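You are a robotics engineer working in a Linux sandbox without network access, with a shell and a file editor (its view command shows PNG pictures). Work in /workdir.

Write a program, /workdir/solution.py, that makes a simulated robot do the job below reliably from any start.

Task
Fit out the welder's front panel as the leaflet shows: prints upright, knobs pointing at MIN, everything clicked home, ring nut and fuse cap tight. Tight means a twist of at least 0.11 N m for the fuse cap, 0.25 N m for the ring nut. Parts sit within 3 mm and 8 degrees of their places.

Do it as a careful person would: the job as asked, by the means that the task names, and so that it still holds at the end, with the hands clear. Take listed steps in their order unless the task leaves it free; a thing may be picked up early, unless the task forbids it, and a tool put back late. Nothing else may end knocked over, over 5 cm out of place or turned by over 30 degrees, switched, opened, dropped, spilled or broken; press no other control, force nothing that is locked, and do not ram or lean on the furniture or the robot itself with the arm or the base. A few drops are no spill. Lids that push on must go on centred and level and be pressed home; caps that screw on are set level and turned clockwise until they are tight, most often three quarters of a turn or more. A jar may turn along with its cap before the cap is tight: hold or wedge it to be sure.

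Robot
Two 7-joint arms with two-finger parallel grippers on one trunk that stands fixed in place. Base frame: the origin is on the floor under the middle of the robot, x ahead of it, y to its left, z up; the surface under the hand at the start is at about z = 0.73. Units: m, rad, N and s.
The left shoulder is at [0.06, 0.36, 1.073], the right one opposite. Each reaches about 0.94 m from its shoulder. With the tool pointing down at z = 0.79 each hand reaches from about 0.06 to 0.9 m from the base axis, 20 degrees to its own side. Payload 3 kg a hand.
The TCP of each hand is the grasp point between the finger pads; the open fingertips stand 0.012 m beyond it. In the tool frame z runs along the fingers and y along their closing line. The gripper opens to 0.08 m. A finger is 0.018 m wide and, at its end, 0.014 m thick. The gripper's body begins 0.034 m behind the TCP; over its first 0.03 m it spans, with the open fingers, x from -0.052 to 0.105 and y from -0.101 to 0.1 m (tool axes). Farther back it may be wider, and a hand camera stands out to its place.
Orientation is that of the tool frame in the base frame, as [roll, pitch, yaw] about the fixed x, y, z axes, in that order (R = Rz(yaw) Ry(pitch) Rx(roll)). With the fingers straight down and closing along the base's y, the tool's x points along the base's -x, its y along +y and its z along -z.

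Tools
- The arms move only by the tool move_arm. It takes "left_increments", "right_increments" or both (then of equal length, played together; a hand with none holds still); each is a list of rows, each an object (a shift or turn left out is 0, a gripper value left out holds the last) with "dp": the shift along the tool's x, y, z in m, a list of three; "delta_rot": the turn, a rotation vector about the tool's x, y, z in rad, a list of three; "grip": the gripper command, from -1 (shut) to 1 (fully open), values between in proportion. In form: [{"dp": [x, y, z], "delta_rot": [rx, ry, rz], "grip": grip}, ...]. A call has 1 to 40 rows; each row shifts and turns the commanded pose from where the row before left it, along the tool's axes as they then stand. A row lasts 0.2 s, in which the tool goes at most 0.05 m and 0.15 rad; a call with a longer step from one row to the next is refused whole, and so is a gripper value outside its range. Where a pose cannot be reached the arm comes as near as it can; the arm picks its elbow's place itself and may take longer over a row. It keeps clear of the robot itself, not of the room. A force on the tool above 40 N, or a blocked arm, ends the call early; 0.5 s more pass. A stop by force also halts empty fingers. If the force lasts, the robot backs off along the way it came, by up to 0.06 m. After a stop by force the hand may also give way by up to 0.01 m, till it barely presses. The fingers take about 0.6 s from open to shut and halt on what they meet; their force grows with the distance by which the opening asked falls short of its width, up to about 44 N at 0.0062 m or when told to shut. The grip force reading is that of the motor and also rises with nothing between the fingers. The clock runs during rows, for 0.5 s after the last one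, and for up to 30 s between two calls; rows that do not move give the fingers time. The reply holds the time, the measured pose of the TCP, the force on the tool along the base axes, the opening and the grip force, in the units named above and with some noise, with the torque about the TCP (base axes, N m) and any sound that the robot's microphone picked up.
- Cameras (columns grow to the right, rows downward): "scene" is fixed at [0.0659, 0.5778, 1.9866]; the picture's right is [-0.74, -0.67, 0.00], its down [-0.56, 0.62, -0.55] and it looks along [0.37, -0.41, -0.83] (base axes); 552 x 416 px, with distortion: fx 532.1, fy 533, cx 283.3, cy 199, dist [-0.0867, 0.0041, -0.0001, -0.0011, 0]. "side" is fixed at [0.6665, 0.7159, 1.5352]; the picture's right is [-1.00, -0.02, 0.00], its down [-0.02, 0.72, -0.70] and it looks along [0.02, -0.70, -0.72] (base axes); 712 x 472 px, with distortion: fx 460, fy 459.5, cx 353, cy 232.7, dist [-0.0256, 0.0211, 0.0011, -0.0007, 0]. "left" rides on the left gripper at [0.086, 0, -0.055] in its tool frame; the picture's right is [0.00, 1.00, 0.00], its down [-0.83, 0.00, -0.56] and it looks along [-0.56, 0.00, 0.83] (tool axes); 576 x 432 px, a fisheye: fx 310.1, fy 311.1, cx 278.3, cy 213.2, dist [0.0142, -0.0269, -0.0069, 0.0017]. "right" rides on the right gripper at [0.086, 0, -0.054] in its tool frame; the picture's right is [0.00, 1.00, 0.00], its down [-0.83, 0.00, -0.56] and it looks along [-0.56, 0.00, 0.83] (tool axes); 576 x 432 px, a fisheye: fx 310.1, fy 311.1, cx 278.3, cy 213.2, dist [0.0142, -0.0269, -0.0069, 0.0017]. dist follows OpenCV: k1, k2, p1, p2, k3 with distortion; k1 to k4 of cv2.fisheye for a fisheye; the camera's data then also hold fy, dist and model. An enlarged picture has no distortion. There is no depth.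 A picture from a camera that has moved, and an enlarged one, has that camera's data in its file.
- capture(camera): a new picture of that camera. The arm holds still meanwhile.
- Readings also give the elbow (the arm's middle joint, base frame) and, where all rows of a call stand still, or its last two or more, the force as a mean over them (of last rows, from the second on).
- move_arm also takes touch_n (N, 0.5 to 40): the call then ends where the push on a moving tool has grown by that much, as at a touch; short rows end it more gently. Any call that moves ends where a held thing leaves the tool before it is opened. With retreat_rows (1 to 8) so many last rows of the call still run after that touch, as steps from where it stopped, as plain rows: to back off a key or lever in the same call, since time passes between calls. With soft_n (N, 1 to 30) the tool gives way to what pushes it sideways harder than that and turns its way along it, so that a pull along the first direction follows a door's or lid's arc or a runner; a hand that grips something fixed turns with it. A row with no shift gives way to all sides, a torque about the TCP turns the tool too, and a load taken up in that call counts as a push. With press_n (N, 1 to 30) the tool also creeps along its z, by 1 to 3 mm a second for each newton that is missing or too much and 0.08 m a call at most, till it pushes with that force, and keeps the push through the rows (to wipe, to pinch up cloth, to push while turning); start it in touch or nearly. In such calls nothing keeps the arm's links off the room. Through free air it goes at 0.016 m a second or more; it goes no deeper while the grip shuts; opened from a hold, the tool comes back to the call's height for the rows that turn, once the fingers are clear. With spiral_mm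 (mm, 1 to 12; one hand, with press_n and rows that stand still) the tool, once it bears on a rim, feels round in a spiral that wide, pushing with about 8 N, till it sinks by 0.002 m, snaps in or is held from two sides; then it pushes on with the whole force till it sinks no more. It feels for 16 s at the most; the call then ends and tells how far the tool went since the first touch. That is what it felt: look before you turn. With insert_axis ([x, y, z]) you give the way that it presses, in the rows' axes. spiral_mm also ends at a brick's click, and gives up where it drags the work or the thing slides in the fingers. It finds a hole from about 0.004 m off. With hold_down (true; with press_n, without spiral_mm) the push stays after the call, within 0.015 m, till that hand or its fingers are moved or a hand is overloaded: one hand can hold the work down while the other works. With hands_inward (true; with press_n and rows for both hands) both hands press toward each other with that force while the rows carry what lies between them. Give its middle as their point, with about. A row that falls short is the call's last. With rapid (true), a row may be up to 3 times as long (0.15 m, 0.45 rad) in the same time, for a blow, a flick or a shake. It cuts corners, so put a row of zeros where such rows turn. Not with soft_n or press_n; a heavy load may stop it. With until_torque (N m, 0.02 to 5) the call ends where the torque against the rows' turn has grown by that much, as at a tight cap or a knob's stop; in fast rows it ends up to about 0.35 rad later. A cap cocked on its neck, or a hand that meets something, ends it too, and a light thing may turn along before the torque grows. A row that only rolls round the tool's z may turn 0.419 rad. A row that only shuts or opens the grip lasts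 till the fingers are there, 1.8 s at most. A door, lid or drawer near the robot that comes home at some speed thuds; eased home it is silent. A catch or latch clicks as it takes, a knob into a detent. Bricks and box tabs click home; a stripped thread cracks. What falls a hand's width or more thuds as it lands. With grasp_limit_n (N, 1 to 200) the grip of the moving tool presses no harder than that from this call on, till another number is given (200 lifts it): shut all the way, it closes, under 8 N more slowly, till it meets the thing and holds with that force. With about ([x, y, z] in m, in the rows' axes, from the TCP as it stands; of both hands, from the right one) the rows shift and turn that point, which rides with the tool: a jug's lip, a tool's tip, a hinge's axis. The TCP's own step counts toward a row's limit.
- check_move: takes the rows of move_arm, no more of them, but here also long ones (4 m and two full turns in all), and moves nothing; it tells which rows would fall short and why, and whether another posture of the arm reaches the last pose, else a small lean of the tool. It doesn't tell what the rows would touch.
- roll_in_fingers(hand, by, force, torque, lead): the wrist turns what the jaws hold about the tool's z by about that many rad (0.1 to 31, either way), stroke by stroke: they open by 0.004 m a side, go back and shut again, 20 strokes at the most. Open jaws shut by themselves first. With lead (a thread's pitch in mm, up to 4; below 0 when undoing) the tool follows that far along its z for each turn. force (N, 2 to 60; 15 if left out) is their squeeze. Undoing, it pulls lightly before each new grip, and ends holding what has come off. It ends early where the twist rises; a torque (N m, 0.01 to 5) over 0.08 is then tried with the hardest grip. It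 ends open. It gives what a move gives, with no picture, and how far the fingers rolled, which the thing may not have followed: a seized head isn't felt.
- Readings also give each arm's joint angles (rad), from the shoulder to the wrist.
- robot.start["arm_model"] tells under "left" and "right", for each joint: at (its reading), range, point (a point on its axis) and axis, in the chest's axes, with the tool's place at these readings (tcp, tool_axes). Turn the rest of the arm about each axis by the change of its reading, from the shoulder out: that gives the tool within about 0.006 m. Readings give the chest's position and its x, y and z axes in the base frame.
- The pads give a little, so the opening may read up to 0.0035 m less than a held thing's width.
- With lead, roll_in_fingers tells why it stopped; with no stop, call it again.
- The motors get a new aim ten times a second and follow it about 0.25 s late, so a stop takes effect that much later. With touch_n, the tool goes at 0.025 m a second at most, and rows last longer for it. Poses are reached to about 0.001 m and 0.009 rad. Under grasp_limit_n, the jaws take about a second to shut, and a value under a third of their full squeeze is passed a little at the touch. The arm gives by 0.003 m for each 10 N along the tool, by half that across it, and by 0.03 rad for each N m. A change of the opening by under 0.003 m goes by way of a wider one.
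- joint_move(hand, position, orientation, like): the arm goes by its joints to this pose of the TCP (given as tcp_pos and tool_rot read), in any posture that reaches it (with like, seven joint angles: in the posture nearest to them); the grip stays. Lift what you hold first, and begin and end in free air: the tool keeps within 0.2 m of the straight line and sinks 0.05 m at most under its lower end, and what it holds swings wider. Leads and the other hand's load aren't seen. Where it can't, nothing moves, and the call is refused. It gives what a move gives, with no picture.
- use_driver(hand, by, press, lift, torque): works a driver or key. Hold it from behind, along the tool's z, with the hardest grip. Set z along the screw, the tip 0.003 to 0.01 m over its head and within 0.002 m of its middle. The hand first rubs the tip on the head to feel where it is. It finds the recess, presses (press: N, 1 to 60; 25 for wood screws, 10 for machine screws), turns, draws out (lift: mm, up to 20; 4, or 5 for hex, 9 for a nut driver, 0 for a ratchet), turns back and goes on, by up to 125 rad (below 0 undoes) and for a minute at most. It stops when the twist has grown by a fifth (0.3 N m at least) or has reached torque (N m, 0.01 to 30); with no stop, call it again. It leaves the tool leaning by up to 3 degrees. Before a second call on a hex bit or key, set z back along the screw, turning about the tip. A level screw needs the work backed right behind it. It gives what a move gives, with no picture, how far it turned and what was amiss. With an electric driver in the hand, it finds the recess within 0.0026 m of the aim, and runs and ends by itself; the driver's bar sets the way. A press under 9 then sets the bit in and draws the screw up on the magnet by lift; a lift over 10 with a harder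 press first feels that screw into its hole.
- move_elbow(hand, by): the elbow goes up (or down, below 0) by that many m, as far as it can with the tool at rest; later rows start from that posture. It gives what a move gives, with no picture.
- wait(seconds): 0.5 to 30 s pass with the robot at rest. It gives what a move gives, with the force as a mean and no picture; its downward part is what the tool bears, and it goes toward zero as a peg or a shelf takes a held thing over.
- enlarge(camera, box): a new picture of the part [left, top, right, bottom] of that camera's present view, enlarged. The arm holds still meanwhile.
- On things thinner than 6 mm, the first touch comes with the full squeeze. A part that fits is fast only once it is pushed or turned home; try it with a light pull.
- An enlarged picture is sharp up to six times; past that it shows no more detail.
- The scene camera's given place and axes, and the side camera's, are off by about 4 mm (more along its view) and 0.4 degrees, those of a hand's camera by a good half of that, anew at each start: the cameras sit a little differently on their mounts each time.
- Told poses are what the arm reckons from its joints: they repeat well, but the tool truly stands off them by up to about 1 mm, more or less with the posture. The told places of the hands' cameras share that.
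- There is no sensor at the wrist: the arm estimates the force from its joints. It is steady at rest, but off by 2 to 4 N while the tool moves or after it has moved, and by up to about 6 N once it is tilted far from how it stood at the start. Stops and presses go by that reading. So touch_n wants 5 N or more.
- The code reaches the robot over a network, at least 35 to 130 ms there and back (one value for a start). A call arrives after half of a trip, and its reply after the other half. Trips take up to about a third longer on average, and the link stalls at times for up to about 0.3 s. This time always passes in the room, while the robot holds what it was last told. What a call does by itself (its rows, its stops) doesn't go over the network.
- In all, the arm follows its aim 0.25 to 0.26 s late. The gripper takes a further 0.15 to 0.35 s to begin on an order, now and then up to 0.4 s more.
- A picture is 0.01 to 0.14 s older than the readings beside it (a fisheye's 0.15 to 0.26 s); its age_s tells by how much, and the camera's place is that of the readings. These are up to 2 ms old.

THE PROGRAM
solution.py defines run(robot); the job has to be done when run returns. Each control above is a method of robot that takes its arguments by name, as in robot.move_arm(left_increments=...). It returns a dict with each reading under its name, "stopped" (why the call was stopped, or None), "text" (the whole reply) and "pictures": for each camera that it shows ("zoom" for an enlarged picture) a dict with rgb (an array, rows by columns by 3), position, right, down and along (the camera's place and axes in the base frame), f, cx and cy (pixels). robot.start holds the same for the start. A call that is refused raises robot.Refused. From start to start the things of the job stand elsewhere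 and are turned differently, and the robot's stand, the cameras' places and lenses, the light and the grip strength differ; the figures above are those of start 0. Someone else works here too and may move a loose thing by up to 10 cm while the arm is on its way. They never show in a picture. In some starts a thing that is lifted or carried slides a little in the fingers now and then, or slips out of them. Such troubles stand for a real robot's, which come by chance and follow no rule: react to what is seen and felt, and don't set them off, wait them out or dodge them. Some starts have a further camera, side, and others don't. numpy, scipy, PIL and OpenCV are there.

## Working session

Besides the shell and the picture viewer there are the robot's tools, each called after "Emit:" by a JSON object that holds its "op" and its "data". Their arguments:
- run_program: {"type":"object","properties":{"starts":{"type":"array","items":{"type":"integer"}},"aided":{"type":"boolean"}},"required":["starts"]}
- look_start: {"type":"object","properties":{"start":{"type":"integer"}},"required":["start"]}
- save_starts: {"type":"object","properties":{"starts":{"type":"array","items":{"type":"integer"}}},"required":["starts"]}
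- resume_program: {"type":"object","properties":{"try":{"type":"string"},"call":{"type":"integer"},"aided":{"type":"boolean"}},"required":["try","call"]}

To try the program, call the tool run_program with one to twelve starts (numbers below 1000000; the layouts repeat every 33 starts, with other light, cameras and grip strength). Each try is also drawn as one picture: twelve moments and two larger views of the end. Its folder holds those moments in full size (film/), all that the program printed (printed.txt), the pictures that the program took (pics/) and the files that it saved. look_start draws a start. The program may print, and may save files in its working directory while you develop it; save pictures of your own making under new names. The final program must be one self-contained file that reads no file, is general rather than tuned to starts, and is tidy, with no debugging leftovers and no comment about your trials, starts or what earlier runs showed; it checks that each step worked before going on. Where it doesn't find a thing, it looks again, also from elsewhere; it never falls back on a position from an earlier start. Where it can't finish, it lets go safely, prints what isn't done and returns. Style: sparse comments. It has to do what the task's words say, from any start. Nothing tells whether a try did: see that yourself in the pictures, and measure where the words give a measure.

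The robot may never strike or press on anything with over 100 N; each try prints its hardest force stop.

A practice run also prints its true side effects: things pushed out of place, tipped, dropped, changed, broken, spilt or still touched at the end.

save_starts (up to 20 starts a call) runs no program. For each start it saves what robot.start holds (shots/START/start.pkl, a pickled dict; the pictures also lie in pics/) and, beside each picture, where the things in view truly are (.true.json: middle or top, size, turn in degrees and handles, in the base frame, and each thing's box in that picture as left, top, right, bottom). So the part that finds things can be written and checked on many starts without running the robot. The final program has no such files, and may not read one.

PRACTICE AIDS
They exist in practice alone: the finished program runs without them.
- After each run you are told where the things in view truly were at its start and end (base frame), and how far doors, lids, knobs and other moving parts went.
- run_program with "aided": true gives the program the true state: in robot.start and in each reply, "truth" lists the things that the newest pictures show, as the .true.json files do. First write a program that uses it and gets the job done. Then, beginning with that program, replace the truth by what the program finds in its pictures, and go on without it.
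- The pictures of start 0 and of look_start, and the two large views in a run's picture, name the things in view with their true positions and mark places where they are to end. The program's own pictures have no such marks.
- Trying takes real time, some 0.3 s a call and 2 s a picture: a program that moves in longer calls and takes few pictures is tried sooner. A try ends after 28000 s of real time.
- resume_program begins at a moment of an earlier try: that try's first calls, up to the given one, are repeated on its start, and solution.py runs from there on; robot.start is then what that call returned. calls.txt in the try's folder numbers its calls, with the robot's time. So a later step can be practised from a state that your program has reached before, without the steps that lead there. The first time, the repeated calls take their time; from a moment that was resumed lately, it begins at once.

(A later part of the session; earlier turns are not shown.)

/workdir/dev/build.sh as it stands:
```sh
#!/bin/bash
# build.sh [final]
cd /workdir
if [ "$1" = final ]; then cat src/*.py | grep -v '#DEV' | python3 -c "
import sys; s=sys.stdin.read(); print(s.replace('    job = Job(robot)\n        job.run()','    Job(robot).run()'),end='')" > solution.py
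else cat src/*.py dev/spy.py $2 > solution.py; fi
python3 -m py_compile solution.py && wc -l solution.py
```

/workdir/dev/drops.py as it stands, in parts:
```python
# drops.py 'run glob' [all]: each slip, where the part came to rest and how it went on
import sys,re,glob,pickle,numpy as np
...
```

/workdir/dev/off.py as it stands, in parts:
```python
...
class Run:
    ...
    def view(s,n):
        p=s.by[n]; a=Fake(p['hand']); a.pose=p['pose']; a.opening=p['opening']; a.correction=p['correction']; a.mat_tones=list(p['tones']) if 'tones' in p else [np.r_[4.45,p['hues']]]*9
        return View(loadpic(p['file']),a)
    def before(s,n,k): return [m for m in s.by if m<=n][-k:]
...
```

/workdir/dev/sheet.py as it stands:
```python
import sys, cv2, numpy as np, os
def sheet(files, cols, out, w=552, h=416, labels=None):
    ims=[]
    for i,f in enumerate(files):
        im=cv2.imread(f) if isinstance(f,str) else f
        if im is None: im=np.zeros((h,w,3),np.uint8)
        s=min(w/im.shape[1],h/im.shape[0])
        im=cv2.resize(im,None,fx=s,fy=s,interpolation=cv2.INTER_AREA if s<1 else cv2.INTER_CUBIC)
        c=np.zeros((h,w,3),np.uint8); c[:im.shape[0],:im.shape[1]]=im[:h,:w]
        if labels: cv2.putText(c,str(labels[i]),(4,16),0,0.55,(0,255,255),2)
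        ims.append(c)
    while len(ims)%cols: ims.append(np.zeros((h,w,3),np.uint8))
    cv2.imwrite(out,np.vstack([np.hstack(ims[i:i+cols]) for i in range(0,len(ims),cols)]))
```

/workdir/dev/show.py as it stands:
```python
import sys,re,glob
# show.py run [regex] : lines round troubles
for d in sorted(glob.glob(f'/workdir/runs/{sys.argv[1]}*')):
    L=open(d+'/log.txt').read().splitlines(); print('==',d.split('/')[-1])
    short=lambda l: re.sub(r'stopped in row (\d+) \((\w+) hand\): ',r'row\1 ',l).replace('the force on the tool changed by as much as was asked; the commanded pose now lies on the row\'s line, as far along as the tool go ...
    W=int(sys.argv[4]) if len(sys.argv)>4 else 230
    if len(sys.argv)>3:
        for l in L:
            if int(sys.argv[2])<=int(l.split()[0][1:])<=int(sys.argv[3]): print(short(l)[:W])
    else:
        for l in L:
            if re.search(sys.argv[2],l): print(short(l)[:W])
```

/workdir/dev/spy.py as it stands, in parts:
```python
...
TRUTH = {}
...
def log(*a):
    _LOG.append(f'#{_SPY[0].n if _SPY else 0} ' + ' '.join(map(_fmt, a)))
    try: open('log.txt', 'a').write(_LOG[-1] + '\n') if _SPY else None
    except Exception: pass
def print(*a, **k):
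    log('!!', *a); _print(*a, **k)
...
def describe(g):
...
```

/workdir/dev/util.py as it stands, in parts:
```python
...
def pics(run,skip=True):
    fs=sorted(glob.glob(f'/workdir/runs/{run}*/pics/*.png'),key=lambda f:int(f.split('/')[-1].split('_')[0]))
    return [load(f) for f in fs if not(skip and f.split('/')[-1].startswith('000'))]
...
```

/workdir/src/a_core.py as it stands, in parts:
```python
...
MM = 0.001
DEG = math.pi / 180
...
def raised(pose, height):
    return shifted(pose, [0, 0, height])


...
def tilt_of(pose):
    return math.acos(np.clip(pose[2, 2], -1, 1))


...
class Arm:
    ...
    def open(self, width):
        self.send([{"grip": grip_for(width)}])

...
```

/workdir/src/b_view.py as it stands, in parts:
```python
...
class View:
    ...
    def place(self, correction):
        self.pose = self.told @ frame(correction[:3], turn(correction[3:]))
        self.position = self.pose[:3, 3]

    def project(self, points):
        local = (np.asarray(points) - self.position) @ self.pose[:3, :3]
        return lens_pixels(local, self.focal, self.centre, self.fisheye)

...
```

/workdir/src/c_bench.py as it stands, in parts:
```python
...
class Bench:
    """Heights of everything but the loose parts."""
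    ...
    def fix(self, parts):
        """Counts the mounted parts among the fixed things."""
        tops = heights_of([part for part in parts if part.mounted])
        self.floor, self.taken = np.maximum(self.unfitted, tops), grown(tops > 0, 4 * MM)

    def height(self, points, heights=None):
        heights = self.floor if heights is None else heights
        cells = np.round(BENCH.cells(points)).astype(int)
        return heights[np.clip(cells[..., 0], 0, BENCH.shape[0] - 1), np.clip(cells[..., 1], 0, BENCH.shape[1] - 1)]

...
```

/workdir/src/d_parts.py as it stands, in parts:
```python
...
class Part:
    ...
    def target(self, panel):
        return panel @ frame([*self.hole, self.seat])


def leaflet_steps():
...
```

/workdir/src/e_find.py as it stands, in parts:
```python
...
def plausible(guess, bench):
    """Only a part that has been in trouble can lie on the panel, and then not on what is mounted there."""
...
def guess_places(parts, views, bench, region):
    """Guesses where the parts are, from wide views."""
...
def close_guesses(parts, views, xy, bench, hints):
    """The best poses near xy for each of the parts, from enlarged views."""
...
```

```bash
cd /workdir; export OMP_NUM_THREADS=1; cat > dev/rec.py <<'E'
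# rec.py half: replays the searches and inspections that follow drops on the panel
exec(open('/workdir/dev/off.py').read())
import re
ds=[d for d in sorted(glob.glob('/workdir/runs/'+(sys.argv[2] if len(sys.argv)>2 else '02[57]')+'*')) if os.path.exists(d+'/data.pkl')]
for d in ds[int(sys.argv[1])::2]:
    R=Run(d.split('/')[-1]); L=open(d+'/log.txt').read().splitlines(); mounted=[]; first=None
    for i,l in enumerate(L):
        m=re.match(r'#(\d+) mounted (.*)',l)
        if m: mounted.append(m[2])
        m=re.match(r'#(\d+) !! the (.*) slipped',l)
        if not m or m[2]=='fuse': continue
        n=int(m[1]); name=m[2]; ts=[p['truth'][name] for p in R.pics if p['n']>n and name in p['truth']]
        if not ts or not R.B.height(np.array(ts[0]['centre']),R.B.panel): continue
        if first is None:
            ns=[]
            for k in R.by:
                if R.by[k]['kind']!='capture': break
                ns.append(k)
            first=[R.view(k) for k in ns]
            for v,k in zip(first,ns): v.place(R.pics[-1]['correction'] if R.pics[-1]['hand']==v.arm.name else [p for p in R.pics if p['hand']==v.arm.name][-1]['correction'])
            B=Bench(first,R.panel)
        parts=leaflet_steps(); part=next(p for p in parts if p.name==name); part.troubles=1
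        for p in parts:
            if p.name in mounted: p.mounted=True; p.pose=raised(p.target(R.panel),-p.thread[1]*MM if p.thread else 0)
        B.fix(parts); TRUTH.clear(); TRUTH[name]=t=ts[0]; c=np.array(t['centre']); out=[]; done=set()
        for x in L[i+1:]:
            if x.endswith('mounted '+name) or ' grip ' in x or 'not done' in x: break
            m=re.match(r'#(\d+) (search|inspect .*? (left|right) (\d))',x)
            if not m: continue
            k=int(m[1])
            if m[2]=='search':
                ns=[]
                for q in R.before(k,30)[::-1]:
                    if R.by[q]['kind']!='capture' or q<n or ns and len(ns)>=4 and 'S4' not in done: break
                    ns.append(q)
                kind='S4' if len(ns)<=4 else 'SW'
                if kind in done: continue
                done.add(kind); V=[R.view(q) for q in ns[::-1]]
                if kind=='SW':
                    for v in V:
                        e=min(first,key=lambda f:np.linalg.norm(f.position-v.position))
                        if np.linalg.norm(e.position-v.position)<.01: v.earlier=e
                G=guess_places([part],V,B,B.jig)
                G=sorted([g for g in G if plausible(g,B) and g.agreement>.15],key=lambda g:-g.worth)
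            else:
                V=[R.view(q) for q in R.before(k,int(m[4]))]; kind='I'
                if 'I' in done or np.abs(V[0].project(c)/V[0].rgb.shape[1::-1]-.5).max()>.25: continue
                done.add('I'); G=sorted([g for g in close_guesses([part],V,c[:2]+(.002,-.002),B,{}) if plausible(g,B)],key=lambda g:-g.worth)
            ok=G and np.linalg.norm(G[0].middle-c)<(.004 if kind=='I' else .012) and (kind!='I' or abs(tilt_of(G[0].pose)/DEG-t['tilt'])<12)
            out.append(f"{kind} {'ok' if ok else 'BAD'} "+(describe(G[0]) if G else '-')+('' if ok or len(G)<2 else ' ; '+describe(G[1])))
        print(d[-12:],n,name,'T',t['tilt'],' | '.join(out),flush=True)
E
(timeout 560 python3 dev/rec.py 0 > /tmp/r0.txt 2>&1 & timeout 560 python3 dev/rec.py 1 > /tmp/r1.txt 2>&1; wait); cat /tmp/r0.txt /tmp/r1.txt
```

```text
025_start135 261 ready lens T 0 S4 BAD 24/47/w16 FAR@0.670,-0.120 T96/0 | SW ok 87/78/w290 e-0.1,-0.7,z1.0 | I ok 117/88/w2349 e0.6,-0.2,z1.0
025_start143 178 power rocker T 0 S4 ok 57/56/w443 e-1.2,0.4 y-1.0 | I ok 115/77/w5089 e-1.1,0.7 y0.1
025_start156 125 amp meter T 0 I ok 110/92/w8990 e-0.2,0.4 y-0.1 | S4 ok 77/87/w1621 e-1.0,0.7 y-0.3
025_start156 201 gas rocker T 0 I ok 102/85/w5330 e-0.5,0.4 y-0.6
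025_start162 361 overheat lens T 80 S4 ok 40/56/w53 e0.8,0.5 T79/80 | SW ok 46/78/w78 e0.5,0.6,z1.1 T81/80 | I ok 66/53/w323 e1.4,0.6 T81/80
025_start164 159 amp meter T 0 S4 ok 82/88/w1882 e2.0,1.1 y1.9 | I ok 123/97/w10650 e2.1,0.5 y0.6
025_start164 422 insulating bush T 0 I BAD 67/46/w737 e-0.1,-5.2,z-9.8
027_start166 174 amp meter T 0 S4 ok 48/34/w269 e-0.6,0.5 y1.3 | SW ok 63/56/w534 e-0.1,0.2 y-0.2 | I ok 92/73/w5476 e-0.8,-1.5 y0.5
027_start166 273 gas rocker T 82 S4 ok 32/-36/w1 e2.5,2.1,z-2.9 T154/82 | SW ok 80/52/w338 e0.0,0.3,z2.1 T85/82 | I ok 84/32/w950 e-0.3,0.3 T83/82
027_start168 86 volt meter T 180 S4 BAD - | SW ok 68/33/w297 e-0.4,-1.3 T174/180 | I ok 96/33/w1798 e-0.4,0.7 T179/180
027_start168 1157 voltage knob T 99 S4 BAD - | SW ok 97/69/w517 e0.2,-0.6,z2.2 T99/99 | I ok 118/33/w1234 e0.5,-0.1,z1.0 T100/99
027_start172 84 volt meter T 0 I ok 131/93/w11651 e-0.8,1.1 y0.3 | S4 ok 86/74/w1675 e-0.6,1.8 y0.3
027_start172 221 ready lens T 0 S4 ok 52/54/w137 e-0.7,1.3,z1.0 | I ok 88/69/w1215 e-0.2,1.5,z1.0
027_start172 736 minus terminal T 0 S4 BAD - | SW ok 85/93/w924 e-0.3,1.1,z1.0 | I ok 103/64/w4133 e-0.1,-1.5,z1.0
027_start177 414 torch connector T 0 I BAD -
027_start197 127 amp meter T 180 I ok 100/33/w1847 e-0.9,-0.3 T180/180 | S4 BAD - | SW ok 72/33/w295 e0.4,0.1 T176/180
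027_start197 415 ready lens T 0 S4 ok 58/70/w216 e-0.1,1.0,z1.0 | I BAD 78/86/w687 e-1.4,-3.8 T18/0 ; 69/87/w349 e1.3,-2.5 T18/0
025_start140 81 volt meter T 89 I ok 117/61/w4512 e0.7,0.3,z1.3 T89/89
025_start140 153 amp meter T 0 I ok 119/93/w9225 e0.2,0.4 y-0.4
025_start144 115 amp meter T 81 S4 BAD - | SW ok 76/78/w786 e-0.6,-0.1 T78/81
025_start144 293 overheat lens T 0 S4 ok 41/81/w87 e0.4,0.2,z1.0 | SW ok 66/81/w230 e0.2,0.3,z1.0 | I ok 88/88/w1340 e0.7,0.3,z1.0
025_start160 239 gas rocker T 0 S4 ok 66/47/w460 e-0.2,-0.1 y-179.0 | I ok 99/68/w3869 e-0.2,-0.5 y-0.7
025_start160 305 power rocker T 51 I ok 121/82/w4075 e0.2,0.3 T48/51
025_start160 1048 plus terminal T 0 S4 ok 105/81/w2176 e-0.6,-0.4,z1.0 | I ok 129/81/w6875 e0.0,-0.4,z1.0
027_start167 242 ready lens T 80 S4 BAD 23/51/w13 FAR@0.721,-0.120 T69/80 | I ok 53/58/w238 e0.0,-1.5 T79/80 | SW BAD 44/58/w51 e8.6,16.8 T53/80 ; 19/20/w4 e5.3,4.9,z8.0 T0/80
027_start167 1467 voltage knob T 101 S4 BAD -
027_start173 578 plus terminal T 0 I ok 102/66/w4158 e0.6,-1.1,z1.0
027_start173 666 voltage knob T 180 S4 BAD 27/33/w1 FAR@0.794,-0.013 T112/180 | SW ok 71/33/w156 e0.7,0.4,z6.9 T141/180
```

```bash
cd /workdir; export OMP_NUM_THREADS=1; sed -i 's/^    R=Run(d.split(.\/.)\[-1\])$/&/' dev/reg.py; (timeout 570 python3 dev/reg.py '02[357]' 'voltage knob|^fuse$' 0 > /tmp/r0.txt 2>&1 & timeout 570 python3 dev/reg.py '02[357]' 'voltage knob|^fuse$' 1 > /tmp/r1.txt 2>&1; wait); cat /tmp/r0.txt /tmp/r1.txt | grep -c '^ok'; cat /tmp/r0.txt /tmp/r1.txt | grep -v '^ok' | cut -c1-200; cat /tmp/r0.txt /tmp/r1.txt | grep '^ok' | grep knob | grep ' T' | cut -c1-170
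```

```text
55
BAD 023_start101 417 fuse | 52/37/w174 e0.2,0.6 | was 51/37/w169 e0.2,0.6
BAD 023_start105 396 fuse | 60/48/w286 e-0.2,-0.6 | was 60/48/w285 e-0.2,-0.6
BAD 023_start118 408 fuse | 64/51/w357 e0.5,0.6 | was 64/52/w368 e0.4,0.7
BAD 023_start123 446 fuse | 54/47/w240 e-0.7,-0.4 | was 54/46/w236 e-0.5,-0.5
BAD 023_start126 378 fuse | 57/40/w215 e0.1,0.0 | was 57/40/w215 e0.1,-0.1
BAD 023_start131 394 fuse | 58/48/w280 e-0.0,-0.1 | was 59/49/w285 e-0.0,-0.1
BAD 025_start135 533 fuse | 64/50/w337 e-0.5,-0.9 | was 63/50/w335 e-0.5,-0.8
BAD 025_start140 691 fuse | 53/43/w203 e1.2,0.3 | was 54/43/w207 e1.2,0.2
BAD 025_start144 815 fuse | 46/34/w122 e0.5,-0.5 | was 45/35/w122 e0.4,-0.6
BAD 025_start157 575 fuse | 78/62/w630 e0.1,0.5 | was 77/61/w606 e0.1,0.5
BAD 025_start160 620 fuse | 55/44/w232 e0.1,0.2 | was 55/44/w232 e-0.0,0.3
BAD 025_start163 465 fuse | 65/51/w363 e0.9,0.4 | was 65/51/w356 e1.0,0.4
BAD 027_start165 538 fuse | 55/42/w221 e0.9,-0.4 | was 56/44/w235 e0.8,-0.3
BAD 027_start165 559 fuse | 33/33/w307 e0.9,0.6,z4.8 T6/0 | was [
BAD 027_start167 980 fuse | 67/51/w394 e-0.2,-1.1 | was 34/34/w323 e4.6,-4.7,z2.8 T32/0
BAD 027_start167 1010 fuse | 55/43/w221 e-0.2,-1.5 | was 33/33/w305 e2.7,-4.4,z1.7 T20/0
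BAD 027_start169 893 fuse | 74/57/w517 e0.3,1.4 | was 74/57/w518 e0.3,1.3
BAD 027_start169 914 fuse | 48/48/w798 e-3.1,-0.2,z-4.0 T101/90 | was [
BAD 027_start173 421 fuse | 64/50/w337 e0.2,0.2 | was 63/49/w321 e0.2,0.2
BAD 027_start182 567 fuse | 64/49/w337 e-0.9,0.4 | was 64/49/w337 e-0.9,0.4
BAD 023_start104 392 fuse | 64/49/w337 e-0.4,0.6 | was 64/49/w338 e-0.4,0.6
BAD 023_start110 363 fuse | 68/55/w421 e-0.9,-0.2 | was 68/55/w419 e-0.8,-0.2
BAD 023_start122 368 fuse | 59/46/w267 e0.7,0.0 | was 58/45/w258 e0.7,-0.1
BAD 023_start125 345 fuse | 49/37/w152 e0.8,-0.9 | was 49/37/w150 e0.7,-0.9
BAD 023_start128 395 fuse | 57/43/w236 e0.6,0.3 | was 57/43/w234 e0.6,0.3
BAD /023_start99 376 fuse | 34/27/w59 e0.5,-0.0 | was 34/26/w59 e0.7,-0.1
BAD 025_start143 493 fuse | 51/41/w179 e-1.2,1.3 | was 51/40/w177 e-1.2,1.2
BAD 025_start158 844 fuse | 76/60/w565 e-0.6,0.2 | was 75/60/w562 e-0.7,0.4
BAD 025_start162 576 fuse | 56/42/w222 e0.9,0.8 | was 56/43/w224 e0.8,0.8
BAD 025_start164 845 fuse | 47/35/w133 e0.5,0.6 | was 47/35/w131 e0.5,0.6
BAD 027_start166 669 fuse | 53/41/w199 e0.0,0.1 | was 30/30/w239 e4.5,-3.6,z2.7 T30/0
BAD 027_start166 711 fuse |  | was [
BAD 027_start168 962 fuse | 57/41/w223 e-0.2,0.5 | was 56/41/w219 e-0.3,0.6
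BAD 027_start172 604 fuse | 66/55/w407 e0.2,1.8 | was 66/55/w404 e0.1,1.9
BAD 027_start177 752 fuse | 60/48/w302 e1.3,-0.2 | was 61/49/w304 e1.3,-0.1
BAD 027_start197 612 fuse | 58/43/w254 e0.6,0.5 | was 58/43/w252 e0.8,0.5
ok  023_start105 503 voltage knob | 91/33/w867 e2.2,1.3,z1.3 T151/154 ; 91/33/w859 e2.3,1.4,z1.2 T152/154 | was 91/33/w850 e2.1,1.4,z1.2 T150/154
ok  023_start105 525 voltage knob | 97/33/w628 e0.4,0.5 T100/101 ; 88/2/w232 e0.4,0.1 T86/101 | was 96/33/w622 e0.3,0.4 T101/101
ok  023_start118 519 voltage knob | 79/93/w1218 e0.3,0.6 T61/62 | was 79/92/w1208 e0.3,0.7 T61/62
ok  023_start118 537 voltage knob | 69/73/w788 e0.1,0.7,z1.4 T61/62 ; 37/33/w2 e-0.6,4.3,z-3.4 T175/62 | was 69/72/w773 e0.2,0.6,z1.5 T61/62
ok  023_start126 486 voltage knob | 89/96/w2049 e1.1,0.6 T16/18 | was 89/96/w2078 e1.1,0.5 T16/18
ok  023_start104 500 voltage knob | 84/34/w549 e-0.6,-0.6,z1.3 T100/99 ; 67/33/w195 e0.4,0.6,z-3.1 T173/99 | was 85/38/w628 e-0.7,-0.6,z1.3 T100/99
ok  023_start104 522 voltage knob | 94/64/w1496 e-0.3,0.2 T99/101 ; 79/33/w320 e-0.5,-0.8,z-3.0 T172/101 | was 94/64/w1515 e-0.3,0.3 T100/101
ok  023_start110 472 voltage knob | 90/96/w2057 e0.5,-0.7,z1.9 T18/18 | was 90/97/w2072 e0.4,-0.6,z1.9 T18/18
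ok  023_start122 476 voltage knob | 90/33/w772 e-1.6,0.4 T151/152 ; 90/33/w772 e-1.6,0.4,z1.0 T151/152 | was 91/33/w783 e-1.6,0.4,z1.2 T151/152
ok  023_start122 499 voltage knob | 98/33/w656 e0.1,0.1 T100/101 ; 61/33/w93 e-0.4,-0.0,z-4.5 T176/101 | was 98/33/w653 e0.1,0.1 T100/101
ok  025_start143 609 voltage knob | 87/95/w1865 e-1.2,0.8 T18/18 | was 88/95/w1875 e-1.2,0.7 T18/18
ok  027_start168 1213 voltage knob | 118/33/w1246 e0.4,-0.2,z1.1 T99/99 ; 83/33/w134 e0.2,0.9 T176/99 | was 71/33/w444 e0.5,-0.2 T99/99
```

```bash
cd /workdir; dev/build.sh dev; cat > dev/end.py <<'E'
# end.py 'run glob': troubles and the last true state of each run
import sys,glob,pickle,re,numpy as np
for d in sorted(glob.glob('/workdir/runs/'+sys.argv[1]+'*')):
    P=open(d+'/printed.txt').read().splitlines()
    print(d[-12:],'L%d'%(int(d.split('start')[-1])%33),' | '.join(p.replace('the ','') for p in P)[:400])
E
```

```text
2451 solution.py
```

Emit:
{"op": "run_program", "data": {"starts": [207,208,211,212,213,214,216,218,219,220], "aided": true}}

```text
start 207: the program ran to its end; ended at 1876 s after 992 calls; force stops 0; side effects: none; picture: runs/029_start207/film.png
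truly, at the start (base frame, m): insulating bush middle [0.824, -0.328, 0.741], turned -167.0 degrees; torch connector middle [0.514, -0.524, 0.748], turned 84.0 degrees; panel fuse middle [0.574, -0.339, 0.75], turned -90.0 degrees; volt meter middle [0.802, 0.338, 0.742], turned 102.0 degrees; amp meter middle [0.447, 0.12, 0.742], turned -126.0 degrees; gas rocker middle [0.515, 0.277, 0.745], turned -50.0 degrees; power rocker middle [0.41, 0.206, 0.745], turned 14.0 degrees; voltage knob middle [0.577, 0.097, 0.743], turned 32.0 degrees; speed knob middle [0.59, 0.302, 0.763], turned -89.0 degrees; ready lens middle [0.606, -0.564, 0.745], turned 166.0 degrees; overheat lens middle [0.493, -0.432, 0.745], turned -80.0 degrees; minus terminal middle [0.466, 0.02, 0.745], turned 165.0 degrees; plus terminal middle [0.465, -0.069, 0.745], turned 104.0 degrees; ring nut middle [0.712, -0.37, 0.765], turned -90.0 degrees; fuse cap middle [0.576, -0.456, 0.765], turned 11.0 degrees; torch parts board middle [0.65, -0.37, 0.742], turned -90.0 degrees
truly, at the end (base frame, m): insulating bush middle [0.601, -0.101, 0.777], turned -117.0 degrees; torch connector middle [0.601, -0.101, 0.788], turned -89.0 degrees; volt meter middle [0.726, 0.018, 0.766], turned -90.0 degrees; amp meter middle [0.726, -0.052, 0.766], turned -90.0 degrees; gas rocker middle [0.726, -0.118, 0.769], turned -90.0 degrees; power rocker middle [0.726, -0.17, 0.769], turned -89.0 degrees; voltage knob middle [0.664, 0.018, 0.782], turned -90.0 degrees; speed knob middle [0.664, -0.052, 0.782], turned -93.0 degrees; ready lens middle [0.676, -0.118, 0.769], turned -63.0 degrees; overheat lens middle [0.676, -0.17, 0.769], turned -50.0 degrees; minus terminal middle [0.521, -0.016, 0.744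], turned 86.0 degrees; plus terminal middle [0.594, -0.022, 0.768], turned 84.0 degrees; ring nut middle [0.6, -0.102, 0.785], turned -45.0 degrees; fuse cap middle [0.576, -0.456, 0.765], turned 11.0 degrees
the insulating bush slipped out of the fingers
the fuse cap is not to be found
the fuse cap is not to be found
not done: the fuse cap
the minus terminal slipped out of the fingers
the minus terminal is not to be found
not done: the minus terminal
not done: fuse cap, minus terminal
elbow -0.466 wall -0.630 j4 2.75 calls 992 clock 1876 real 2906

start 208: the program ran to its end; ended at 1117 s after 580 calls; force stops 0; side effects: none; picture: runs/029_start208/film.png
truly, at the start (base frame, m): insulating bush middle [0.545, -0.595, 0.741], turned -62.0 degrees; torch connector middle [0.487, -0.125, 0.748], turned -25.0 degrees; panel fuse middle [0.551, -0.368, 0.75], turned -95.0 degrees; volt meter middle [0.42, -0.062, 0.742], turned 70.0 degrees; amp meter middle [0.47, 0.239, 0.742], turned -21.0 degrees; gas rocker middle [0.651, 0.073, 0.745], turned 91.0 degrees; power rocker middle [0.754, 0.057, 0.745], turned -3.0 degrees; voltage knob middle [0.571, 0.071, 0.743], turned -158.0 degrees; speed knob middle [0.573, 0.268, 0.763], turned -88.0 degrees; ready lens middle [0.468, -0.426, 0.745], turned -28.0 degrees; overheat lens middle [0.425, -0.146, 0.745], turned -130.0 degrees; minus terminal middle [0.498, 0.079, 0.745], turned 99.0 degrees; plus terminal middle [0.803, 0.121, 0.745], turned -41.0 degrees; ring nut middle [0.686, -0.41, 0.765], turned -95.0 degrees; fuse cap middle [0.547, -0.425, 0.765], turned -60.0 degrees; torch parts board middle [0.624, -0.405, 0.742], turned -95.0 degrees
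truly, at the end (base frame, m): insulating bush middle [0.601, -0.152, 0.777], turned 136.0 degrees; torch connector middle [0.601, -0.151, 0.788], turned -90.0 degrees; volt meter middle [0.726, -0.032, 0.766], turned -90.0 degrees; amp meter middle [0.726, -0.102, 0.766], turned -90.0 degrees; gas rocker middle [0.726, -0.168, 0.769], turned -90.0 degrees; power rocker middle [0.726, -0.22, 0.769], turned -90.0 degrees; voltage knob middle [0.664, -0.032, 0.782], turned -91.0 degrees; speed knob middle [0.664, -0.102, 0.782], turned -89.0 degrees; ready lens middle [0.676, -0.168, 0.769], turned 2.0 degrees; overheat lens middle [0.676, -0.22, 0.769], turned -169.0 degrees; minus terminal middle [0.594, -0.02, 0.768], turned 99.0 degrees; plus terminal middle [0.594, -0.072, 0.768], turned -35.0 degrees; ring nut middle [0.6, -0.152, 0.785], turned -58.0 degrees; fuse cap middle [0.604, -0.224, 0.784], turned -84.0 degrees
the panel is fitted out
elbow -0.489 wall -0.678 j4 2.74 calls 580 clock 1117 real 1726

start 211: the program ran to its end; ended at 1174 s after 634 calls; force stops 0; side effects: none; picture: runs/029_start211/film.png
truly, at the start (base frame, m): insulating bush middle [0.399, -0.277, 0.741], turned 26.0 degrees; torch connector middle [0.511, -0.125, 0.748], turned 109.0 degrees; panel fuse middle [0.634, -0.301, 0.75], turned -78.0 degrees; volt meter middle [0.459, 0.086, 0.742], turned -89.0 degrees; amp meter middle [0.678, 0.509, 0.742], turned -34.0 degrees; gas rocker middle [0.795, 0.059, 0.745], turned -168.0 degrees; power rocker middle [0.501, 0.517, 0.745], turned -103.0 degrees; voltage knob middle [0.616, 0.204, 0.744], turned 145.0 degrees; speed knob middle [0.56, 0.415, 0.763], turned -30.0 degrees; ready lens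 middle [0.648, -0.155, 0.745], turned -175.0 degrees; overheat lens middle [0.507, 0.139, 0.745], turned 39.0 degrees; minus terminal middle [0.791, 0.23, 0.745], turned -115.0 degrees; plus terminal middle [0.423, 0.155, 0.745], turned -123.0 degrees; ring nut middle [0.776, -0.302, 0.765], turned -78.0 degrees; fuse cap middle [0.656, -0.405, 0.765], turned -78.0 degrees; control parts board middle [0.65, 0.33, 0.742], turned -90.0 degrees
truly, at the end (base frame, m): insulating bush middle [0.6, -0.003, 0.777], turned 47.0 degrees; torch connector middle [0.601, -0.003, 0.788], turned -90.0 degrees; volt meter middle [0.726, 0.118, 0.766], turned -90.0 degrees; amp meter middle [0.726, 0.048, 0.766], turned -90.0 degrees; gas rocker middle [0.726, -0.018, 0.769], turned -89.0 degrees; power rocker middle [0.726, -0.07, 0.769], turned -90.0 degrees; voltage knob middle [0.664, 0.118, 0.782], turned -90.0 degrees; speed knob middle [0.664, 0.048, 0.782], turned -90.0 degrees; ready lens middle [0.676, -0.018, 0.769], turned 145.0 degrees; overheat lens middle [0.676, -0.07, 0.769], turned -21.0 degrees; minus terminal middle [0.594, 0.13, 0.768], turned -145.0 degrees; plus terminal middle [0.594, 0.078, 0.768], turned -144.0 degrees; ring nut middle [0.6, -0.002, 0.785], turned -107.0 degrees; fuse cap middle [0.604, -0.074, 0.784], turned -96.0 degrees
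the amp meter has moved
the panel is fitted out
elbow -0.396 wall -0.530 j4 2.57 calls 634 clock 1174 real 1829

start 212: the program ran to its end; ended at 1155 s after 618 calls; force stops 0; side effects: none; picture: runs/029_start212/film.png
truly, at the start (base frame, m): insulating bush middle [0.762, -0.198, 0.741], turned 42.0 degrees; torch connector middle [0.494, -0.225, 0.748], turned -50.0 degrees; panel fuse middle [0.627, -0.293, 0.75], turned -99.0 degrees; volt meter middle [0.657, 0.452, 0.742], turned 108.0 degrees; amp meter middle [0.473, 0.273, 0.742], turned 11.0 degrees; gas rocker middle [0.855, 0.115, 0.742], turned -9.0 degrees; power rocker middle [0.82, 0.431, 0.745], turned -80.0 degrees; voltage knob middle [0.675, 0.148, 0.743], turned -13.0 degrees; speed knob middle [0.628, 0.359, 0.763], turned -90.0 degrees; ready lens middle [0.69, -0.497, 0.745], turned -51.0 degrees; overheat lens middle [0.529, -0.108, 0.745], turned -53.0 degrees; minus terminal middle [0.856, 0.233, 0.745], turned -31.0 degrees; plus terminal middle [0.527, 0.189, 0.745], turned -25.0 degrees; ring nut middle [0.759, -0.345, 0.765], turned -99.0 degrees; fuse cap middle [0.61, -0.398, 0.765], turned -99.0 degrees; control parts board middle [0.7, 0.28, 0.742], turned -90.0 degrees
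truly, at the end (base frame, m): torch connector middle [0.65, -0.053, 0.788], turned -89.0 degrees; volt meter middle [0.776, 0.068, 0.766], turned -90.0 degrees; amp meter middle [0.776, -0.002, 0.766], turned -90.0 degrees; gas rocker middle [0.776, -0.068, 0.769], turned -90.0 degrees; power rocker middle [0.776, -0.12, 0.769], turned -90.0 degrees; voltage knob middle [0.714, 0.068, 0.782], turned -90.0 degrees; speed knob middle [0.714, -0.002, 0.782], turned -90.0 degrees; ready lens middle [0.726, -0.068, 0.769], turned 59.0 degrees; overheat lens middle [0.726, -0.12, 0.769], turned -92.0 degrees; minus terminal middle [0.644, 0.08, 0.768], turned -67.0 degrees; plus terminal middle [0.644, 0.028, 0.768], turned -45.0 degrees; ring nut middle [0.65, -0.052, 0.785], turned -115.0 degrees; fuse cap middle [0.654, -0.124, 0.784], turned -89.0 degrees
the panel is fitted out
elbow -0.443 wall -0.580 j4 2.63 calls 618 clock 1155 real 1659

start 213: the program ran to its end; ended at 1213 s after 612 calls; force stops 0; side effects: none; picture: runs/029_start213/film.png
truly, at the start (base frame, m): insulating bush middle [0.533, -0.46, 0.741], turned 135.0 degrees; torch connector middle [0.518, -0.065, 0.748], turned 171.0 degrees; panel fuse middle [0.634, -0.291, 0.75], turned -92.0 degrees; volt meter middle [0.443, 0.377, 0.742], turned 76.0 degrees; amp meter middle [0.464, 0.079, 0.742], turned -108.0 degrees; gas rocker middle [0.552, -0.007, 0.745], turned 80.0 degrees; power rocker middle [0.875, 0.271, 0.745], turned 13.0 degrees; voltage knob middle [0.628, 0.202, 0.763], turned 0.0 degrees; speed knob middle [0.608, 0.265, 0.763], turned -104.0 degrees; ready lens middle [0.565, -0.266, 0.745], turned -175.0 degrees; overheat lens middle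 [0.916, -0.228, 0.745], turned 24.0 degrees; minus terminal middle [0.664, 0.451, 0.745], turned -152.0 degrees; plus terminal middle [0.925, 0.29, 0.745], turned 91.0 degrees; ring nut middle [0.772, -0.325, 0.765], turned -92.0 degrees; fuse cap middle [0.631, -0.398, 0.765], turned -92.0 degrees; control parts board middle [0.7, 0.28, 0.742], turned -90.0 degrees
truly, at the end (base frame, m): insulating bush middle [0.65, -0.052, 0.777], turned -147.0 degrees; torch connector middle [0.65, -0.053, 0.788], turned -89.0 degrees; volt meter middle [0.776, 0.068, 0.766], turned -90.0 degrees; amp meter middle [0.776, -0.002, 0.766], turned -90.0 degrees; gas rocker middle [0.776, -0.068, 0.769], turned -90.0 degrees; power rocker middle [0.776, -0.12, 0.769], turned -90.0 degrees; voltage knob middle [0.714, 0.068, 0.782], turned -90.0 degrees; speed knob middle [0.714, -0.002, 0.782], turned -90.0 degrees; ready lens middle [0.726, -0.068, 0.769], turned 146.0 degrees; overheat lens middle [0.726, -0.12, 0.769], turned 165.0 degrees; minus terminal middle [0.644, 0.08, 0.768], turned 149.0 degrees; plus terminal middle [0.644, 0.028, 0.768], turned -85.0 degrees; ring nut middle [0.65, -0.052, 0.785], turned -109.0 degrees; fuse cap middle [0.654, -0.124, 0.784], turned -91.0 degrees
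the overheat lens slipped out of the fingers
the panel is fitted out
elbow -0.437 wall -0.578 j4 2.72 calls 612 clock 1213 real 1803

start 214: the program ran to its end; ended at 1012 s after 518 calls; force stops 0; side effects: none; picture: runs/029_start214/film.png
truly, at the start (base frame, m): insulating bush middle [0.486, -0.261, 0.741], turned 100.0 degrees; torch connector middle [0.475, -0.046, 0.748], turned 16.0 degrees; panel fuse middle [0.562, -0.326, 0.75], turned -88.0 degrees; volt meter middle [0.492, 0.432, 0.742], turned -161.0 degrees; amp meter middle [0.839, 0.331, 0.742], turned 17.0 degrees; gas rocker middle [0.418, 0.079, 0.745], turned 104.0 degrees; power rocker middle [0.888, 0.149, 0.745], turned 156.0 degrees; voltage knob middle [0.578, 0.152, 0.763], turned 0.0 degrees; speed knob middle [0.584, 0.329, 0.763], turned 127.0 degrees; ready lens middle [0.777, -0.297, 0.745], turned -19.0 degrees; overheat lens middle [0.431, -0.27, 0.745], turned 44.0 degrees; minus terminal middle [0.657, 0.402, 0.745], turned -164.0 degrees; plus terminal middle [0.512, 0.344, 0.745], turned 81.0 degrees; ring nut middle [0.702, -0.351, 0.765], turned -88.0 degrees; fuse cap middle [0.574, -0.414, 0.765], turned 41.0 degrees; control parts board middle [0.65, 0.23, 0.742], turned -90.0 degrees
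truly, at the end (base frame, m): insulating bush middle [0.601, -0.102, 0.777], turned 137.0 degrees; torch connector middle [0.601, -0.101, 0.788], turned -90.0 degrees; volt meter middle [0.726, 0.018, 0.766], turned -90.0 degrees; amp meter middle [0.726, -0.052, 0.766], turned -90.0 degrees; gas rocker middle [0.726, -0.118, 0.769], turned -90.0 degrees; power rocker middle [0.726, -0.17, 0.769], turned -90.0 degrees; voltage knob middle [0.664, 0.018, 0.782], turned -91.0 degrees; speed knob middle [0.664, -0.052, 0.782], turned -90.0 degrees; ready lens middle [0.676, -0.118, 0.769], turned -9.0 degrees; overheat lens middle [0.676, -0.17, 0.769], turned 54.0 degrees; minus terminal middle [0.594, 0.03, 0.768], turned 126.0 degrees; plus terminal middle [0.594, -0.022, 0.768], turned 81.0 degrees; ring nut middle [0.6, -0.102, 0.785], turned -107.0 degrees; fuse cap middle [0.604, -0.174, 0.784], turned -85.0 degrees
the panel is fitted out
elbow -0.438 wall -0.628 j4 2.66 calls 518 clock 1012 real 1550

start 216: the program ran to its end; ended at 1170 s after 609 calls; force stops 0; side effects: none; picture: runs/029_start216/film.png
truly, at the start (base frame, m): insulating bush middle [0.514, -0.187, 0.741], turned 108.0 degrees; torch connector middle [0.499, -0.092, 0.748], turned 18.0 degrees; panel fuse middle [0.642, -0.359, 0.75], turned -89.0 degrees; volt meter middle [0.536, 0.329, 0.742], turned -30.0 degrees; amp meter middle [0.929, 0.234, 0.742], turned 21.0 degrees; gas rocker middle [0.727, 0.108, 0.752], turned -55.0 degrees; power rocker middle [0.465, 0.016, 0.745], turned 10.0 degrees; voltage knob middle [0.628, 0.151, 0.763], turned 0.0 degrees; speed knob middle [0.617, 0.328, 0.763], turned -35.0 degrees; ready lens middle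 [0.559, -0.241, 0.745], turned 160.0 degrees; overheat lens middle [0.455, -0.287, 0.745], turned 153.0 degrees; minus terminal middle [0.533, 0.04, 0.745], turned -59.0 degrees; plus terminal middle [0.51, 0.238, 0.745], turned 51.0 degrees; ring nut middle [0.781, -0.388, 0.765], turned -89.0 degrees; fuse cap middle [0.657, -0.466, 0.765], turned -156.0 degrees; control parts board middle [0.7, 0.23, 0.742], turned -90.0 degrees
truly, at the end (base frame, m): insulating bush middle [0.65, -0.101, 0.777], turned 125.0 degrees; torch connector middle [0.65, -0.101, 0.788], turned -90.0 degrees; volt meter middle [0.776, 0.018, 0.766], turned -90.0 degrees; amp meter middle [0.776, -0.052, 0.766], turned -90.0 degrees; gas rocker middle [0.776, -0.118, 0.769], turned -90.0 degrees; power rocker middle [0.776, -0.17, 0.769], turned -90.0 degrees; voltage knob middle [0.714, 0.018, 0.782], turned -90.0 degrees; speed knob middle [0.714, -0.052, 0.782], turned -90.0 degrees; ready lens middle [0.726, -0.118, 0.769], turned 120.0 degrees; overheat lens middle [0.726, -0.17, 0.769], turned 57.0 degrees; minus terminal middle [0.644, 0.03, 0.768], turned -49.0 degrees; plus terminal middle [0.644, -0.022, 0.768], turned 31.0 degrees; ring nut middle [0.65, -0.102, 0.785], turned -51.0 degrees; fuse cap middle [0.654, -0.174, 0.784], turned -96.0 degrees
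the overheat lens has moved
the panel is fitted out
elbow -0.451 wall -0.630 j4 2.77 calls 609 clock 1170 real 1703

start 218: the program ran to its end; ended at 1130 s after 579 calls; force stops 0; side effects: none; picture: runs/029_start218/film.png
truly, at the start (base frame, m): insulating bush middle [0.647, -0.57, 0.741], turned -158.0 degrees; torch connector middle [0.486, -0.21, 0.748], turned -101.0 degrees; panel fuse middle [0.624, -0.389, 0.75], turned -90.0 degrees; volt meter middle [0.531, 0.175, 0.742], turned 112.0 degrees; amp meter middle [0.44, 0.252, 0.742], turned 88.0 degrees; gas rocker middle [0.722, 0.342, 0.745], turned -41.0 degrees; power rocker middle [0.864, 0.181, 0.745], turned 82.0 degrees; voltage knob middle [0.628, 0.102, 0.763], turned 0.0 degrees; speed knob middle [0.606, 0.332, 0.739], turned 93.0 degrees; ready lens middle [0.827, -0.403, 0.745], turned -47.0 degrees; overheat lens middle [0.45, -0.503, 0.745], turned -168.0 degrees; minus terminal middle [0.892, 0.267, 0.745], turned -157.0 degrees; plus terminal middle [0.509, -0.026, 0.745], turned 177.0 degrees; ring nut middle [0.762, -0.42, 0.765], turned -90.0 degrees; fuse cap middle [0.624, -0.496, 0.765], turned -90.0 degrees; torch parts board middle [0.7, -0.42, 0.742], turned -90.0 degrees
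truly, at the end (base frame, m): insulating bush middle [0.65, -0.151, 0.777], turned -135.0 degrees; torch connector middle [0.651, -0.151, 0.788], turned -90.0 degrees; volt meter middle [0.776, -0.032, 0.766], turned -90.0 degrees; amp meter middle [0.776, -0.102, 0.766], turned -90.0 degrees; gas rocker middle [0.776, -0.168, 0.769], turned -90.0 degrees; power rocker middle [0.776, -0.22, 0.769], turned -90.0 degrees; voltage knob middle [0.714, -0.032, 0.782], turned -91.0 degrees; speed knob middle [0.714, -0.102, 0.782], turned -90.0 degrees; ready lens middle [0.726, -0.168, 0.769], turned -17.0 degrees; overheat lens middle [0.726, -0.22, 0.769], turned -138.0 degrees; minus terminal middle [0.644, -0.02, 0.768], turned 164.0 degrees; plus terminal middle [0.644, -0.072, 0.768], turned 167.0 degrees; ring nut middle [0.65, -0.152, 0.785], turned -54.0 degrees; fuse cap middle [0.654, -0.224, 0.784], turned -112.0 degrees
the panel is fitted out
elbow -0.504 wall -0.680 j4 2.66 calls 579 clock 1130 real 1652

start 219: the program ran to its end; ended at 1344 s after 691 calls; force stops 0; side effects: none; picture: runs/029_start219/film.png
truly, at the start (base frame, m): insulating bush middle [0.891, -0.234, 0.741], turned -66.0 degrees; torch connector middle [0.422, -0.187, 0.748], turned -15.0 degrees; panel fuse middle [0.62, -0.27, 0.75], turned -92.0 degrees; volt meter middle [0.531, -0.037, 0.742], turned 162.0 degrees; amp meter middle [0.446, 0.067, 0.742], turned -123.0 degrees; gas rocker middle [0.459, 0.359, 0.745], turned 92.0 degrees; power rocker middle [0.911, 0.291, 0.745], turned -91.0 degrees; voltage knob middle [0.641, 0.148, 0.743], turned -33.0 degrees; speed knob middle [0.647, 0.452, 0.739], turned -2.0 degrees; ready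 lens middle [0.859, -0.324, 0.745], turned -104.0 degrees; overheat lens middle [0.469, -0.343, 0.745], turned 19.0 degrees; minus terminal middle [0.83, 0.207, 0.745], turned -39.0 degrees; plus terminal middle [0.496, 0.285, 0.745], turned -179.0 degrees; ring nut middle [0.758, -0.304, 0.765], turned -92.0 degrees; fuse cap middle [0.626, -0.358, 0.765], turned 126.0 degrees; torch parts board middle [0.696, -0.303, 0.742], turned -92.0 degrees
truly, at the end (base frame, m): insulating bush middle [0.651, -0.052, 0.777], turned 125.0 degrees; torch connector middle [0.651, -0.052, 0.788], turned -90.0 degrees; volt meter middle [0.776, 0.068, 0.766], turned -90.0 degrees; amp meter middle [0.776, -0.002, 0.766], turned -89.0 degrees; gas rocker middle [0.776, -0.068, 0.769], turned -90.0 degrees; power rocker middle [0.776, -0.12, 0.769], turned -90.0 degrees; voltage knob middle [0.714, 0.068, 0.782], turned -90.0 degrees; speed knob middle [0.714, -0.002, 0.782], turned -90.0 degrees; ready lens middle [0.726, -0.068, 0.769], turned -84.0 degrees; overheat lens middle [0.726, -0.12, 0.769], turned 29.0 degrees; minus terminal middle [0.644, 0.08, 0.768], turned -100.0 degrees; plus terminal middle [0.644, 0.028, 0.768], turned 161.0 degrees; ring nut middle [0.65, -0.052, 0.785], turned -108.0 degrees; fuse cap middle [0.654, -0.124, 0.784], turned -86.0 degrees
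the panel is fitted out
elbow -0.440 wall -0.580 j4 2.80 calls 691 clock 1344 real 2028

start 220: the program ran to its end; ended at 1444 s after 715 calls; force stops 0; side effects: none; picture: runs/029_start220/film.png
truly, at the start (base frame, m): insulating bush middle [0.546, -0.466, 0.741], turned -67.0 degrees; torch connector middle [0.623, -0.303, 0.748], turned 33.0 degrees; panel fuse middle [0.719, -0.327, 0.75], turned -85.0 degrees; volt meter middle [0.589, 0.004, 0.742], turned -23.0 degrees; amp meter middle [0.517, 0.103, 0.742], turned 118.0 degrees; gas rocker middle [0.573, -0.073, 0.745], turned -166.0 degrees; power rocker middle [0.842, 0.387, 0.745], turned 169.0 degrees; voltage knob middle [0.691, 0.105, 0.743], turned -3.0 degrees; speed knob middle [0.704, 0.212, 0.763], turned -110.0 degrees; ready lens middle [0.754, -0.503, 0.745], turned 45.0 degrees; overheat lens middle [0.566, -0.366, 0.745], turned 151.0 degrees; minus terminal middle [0.899, 0.37, 0.745], turned -154.0 degrees; plus terminal middle [0.56, 0.251, 0.745], turned -140.0 degrees; ring nut middle [0.86, -0.347, 0.765], turned -85.0 degrees; fuse cap middle [0.728, -0.434, 0.765], turned -85.0 degrees; torch parts board middle [0.798, -0.352, 0.742], turned -85.0 degrees
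truly, at the end (base frame, m): insulating bush middle [0.7, -0.102, 0.777], turned -6.0 degrees; torch connector middle [0.701, -0.101, 0.788], turned -90.0 degrees; volt meter middle [0.826, 0.018, 0.766], turned -90.0 degrees; amp meter middle [0.826, -0.052, 0.766], turned -90.0 degrees; gas rocker middle [0.826, -0.118, 0.769], turned -90.0 degrees; power rocker middle [0.826, -0.17, 0.769], turned -90.0 degrees; voltage knob middle [0.764, 0.018, 0.782], turned -91.0 degrees; speed knob middle [0.764, -0.052, 0.782], turned -90.0 degrees; ready lens middle [0.776, -0.118, 0.769], turned 96.0 degrees; overheat lens middle [0.776, -0.17, 0.769], turned -159.0 degrees; minus terminal middle [0.694, 0.03, 0.768], turned 166.0 degrees; plus terminal middle [0.694, -0.022, 0.768], turned -135.0 degrees; ring nut middle [0.7, -0.102, 0.785], turned -7.0 degrees; fuse cap middle [0.704, -0.174, 0.784], turned -98.0 degrees
the power rocker has moved
the ready lens slipped out of the fingers
the torch connector slipped out of the fingers
the ring nut slipped out of the fingers
there is no way to take the voltage knob
the panel is fitted out
elbow -0.468 wall -0.630 j4 2.68 calls 715 clock 1444 real 2237
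```

```bash
cd /workdir; python3 dev/show.py 029_start207 'search|inspect (fuse|minus)|comb|!!|panel' | cut -c1-330 | head -60
```

```text
== 029_start207
#64 panel [0.6601 -0.0698 0.7706] -89.87 arms [0.5321 -0.0557 -0.2197] [[1.8 0.4 0.7 -1.5 -4.3 -4.9], [2.0 -1.8 4.4 3.2 -0.3 -1.9]]
#64 search vom:76/93/w1414 e-0.2,-0.5 y0.6 amm:73/92/w1156 e0.4,-0.1 y2.4 gar:84/97/w1098 e0.7,-1.0 y1.4 por:75/97/w1013 e0.4,-0.1 y-0.4 rel:47/83/w122 e0.5,-0.7 ovl:68/90/w197 e-0.7,-1.0 inb:97/96/w1444 e-0.8,-0.5 toc:84/96/w1318
#241 !! the insulating bush slipped out of the fingers
#251 search inb:NONE toc:84/96/w1318 e-0.4,-0.4 y-32.9 rin:85/85/w2308 e0.1,0.7 fuf:NONE fuc:82/82/w828 e-0.2,-0.1 y0.4 plt:79/83/w835 e-0.4,-0.5 mit:60/95/w375 e0.0,0.0 vok:81/33/w193 e2.2,1.0,z6.8 T129/153 spk:69/95/w560 e0.3,-1
#291 search inb:76/75/w732 e-3.6,-0.4 T0/180 toc:85/97/w1351 e-0.5,-0.4 y-2.6 rin:89/89/w2195 e-0.8,0.2 fuf:NONE fuc:71/71/w335 FAR@0.583,0.097 y-166.9 plt:75/79/w724 e-0.4,-0.6 mit:57/95/w341 e0.7,-0.2 vok:NONE spk:72/96/w604 e0.
#443 inspect fuse right 2 [fuse:63/48/w317 e-0.8,-0.5]
#475 inspect fuse cap left 3 [fuse cap:86/86/w735 FAR@0.579,0.098 T136/0, fuse cap:85/85/w726 FAR@0.579,0.099 T137/0, voltage knob:86/33/w693 e1.3,0.4,z1.4 T152/153]
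#499 inspect fuse cap left 3 [fuse cap:95/95/w896 FAR@0.367,0.069 T92/0, fuse cap:95/95/w890 FAR@0.367,0.069 T93/0, voltage knob:98/33/w738 e1.1,-0.1 T102/101]
#522 inspect fuse cap right 3 [voltage knob:91/93/w2889 e0.4,-0.1 y-0.8]
#532 search fuc:NONE plt:69/72/w799 e-0.1,-0.2 mit:62/96/w758 e1.2,0.0 vok:73/76/w593 e1.0,0.1 y7.0 spk:72/96/w604 e0.6,-0.4 y1.3
#572 search fuc:NONE plt:76/80/w739 e0.2,-0.6 mit:57/95/w341 e0.7,-0.4 vok:71/93/w631 e0.3,-1.2 y-2.2 spk:73/96/w615 e0.7,-0.3 y1.7
#578 comb [0.6601 -0.0698] [90/90/w253 FAR@0.728,-0.117 T98/0, 109/109/w244 FAR@0.719,-0.218 T143/0, 92/92/w224 FAR@0.728,-0.215 y-30.8, 73/73/w113 FAR@0.714,-0.222 y-3.7]
#585 inspect fuse cap right 3 []
#592 inspect fuse cap right 3 []
#600 inspect fuse cap right 3 []
#608 inspect fuse cap right 3 []
#616 inspect fuse cap right 3 []
#624 inspect fuse cap right 3 []
#633 inspect fuse cap right 3 []
#640 inspect fuse cap right 3 []
#640 !! the fuse cap is not to be found
#649 inspect fuse cap right 3 []
#657 inspect fuse cap left 3 []
#665 search fuc:28/28/w10 FAR@0.668,0.104 T105/0 plt:68/72/w764 e0.5,-0.1 mit:63/96/w765 e1.2,-0.1 vok:74/74/w588 e0.9,-0.1 y0.4 spk:73/96/w615 e0.7,-0.3 y1.7
#705 search fuc:18/18/w3 FAR@0.591,0.076 y-11.0 plt:77/81/w796 e-0.4,-0.5 mit:60/95/w373 e0.3,-0.2 vok:71/94/w649 e-0.0,-1.6 y-2.3 spk:72/96/w610 e0.4,-1.0 y-3.9
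#711 comb [0.6601 -0.0698] [86/86/w236 FAR@0.729,-0.116 T97/0, 88/88/w202 FAR@0.728,-0.214 y-22.0, 91/91/w166 FAR@0.712,-0.220 T100/0, 67/67/w96 FAR@0.713,-0.221 y173.6]
#718 inspect fuse cap right 3 []
#724 inspect fuse cap right 3 []
#732 inspect fuse cap right 3 []
#740 inspect fuse cap right 3 []
#748 inspect fuse cap left 3 []
#754 inspect fuse cap left 3 []
#763 inspect fuse cap right 3 []
#771 inspect fuse cap left 3 []
#771 !! the fuse cap is not to be found
#771 !! not done: the fuse cap
#798 inspect minus terminal left 2 [minus terminal:72/52/w1532 e0.9,0.1]
#809 !! the minus terminal slipped out of the fingers
#817 inspect minus terminal right 3 [fuse cap:38/38/w31 FAR@0.595,0.031 T10/0, fuse cap:36/36/w13 FAR@0.595,0.032 T11/0]
#827 search fuc:34/34/w39 FAR@0.521,-0.017 T61/0 mit:NONE vok:71/94/w649 e-0.0,-1.6 y-2.3 spk:72/96/w610 e0.4,-1.0 y-3.9
#867 search fuc:67/67/w292 FAR@0.522,-0.017 y18.2 mit:NONE vok:71/93/w642 e-0.0,-0.6 y-9.4 spk:68/97/w582 e0.2,-1.2 y-4.1
#873 comb [0.6601 -0.0698] [93/33/w71 FAR@0.716,-0.222 T105/72, 62/33/w61 FAR@0.729,-0.117 T135/72, 39/33/w50 FAR@0.727,-0.119 T146/72, 97/33/w43 FAR@0.727,-0.227 T0/72]
#880 inspect minus terminal right 3 []
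#888 inspect minus terminal left 3 []
#897 inspect minus terminal right 3 []
#906 inspect minus terminal right 3 []
#915 inspect minus terminal right 3 [fuse cap:31/31/w2 FAR@0.754,-0.182 T67/0]
#923 inspect minus terminal right 3 []
#930 inspect minus terminal right 3 []
#937 inspect minus terminal right 3 []
#937 !! the minus terminal is not to be found
#937 !! not done: the minus terminal
#992 !! not done: fuse cap, minus terminal
```

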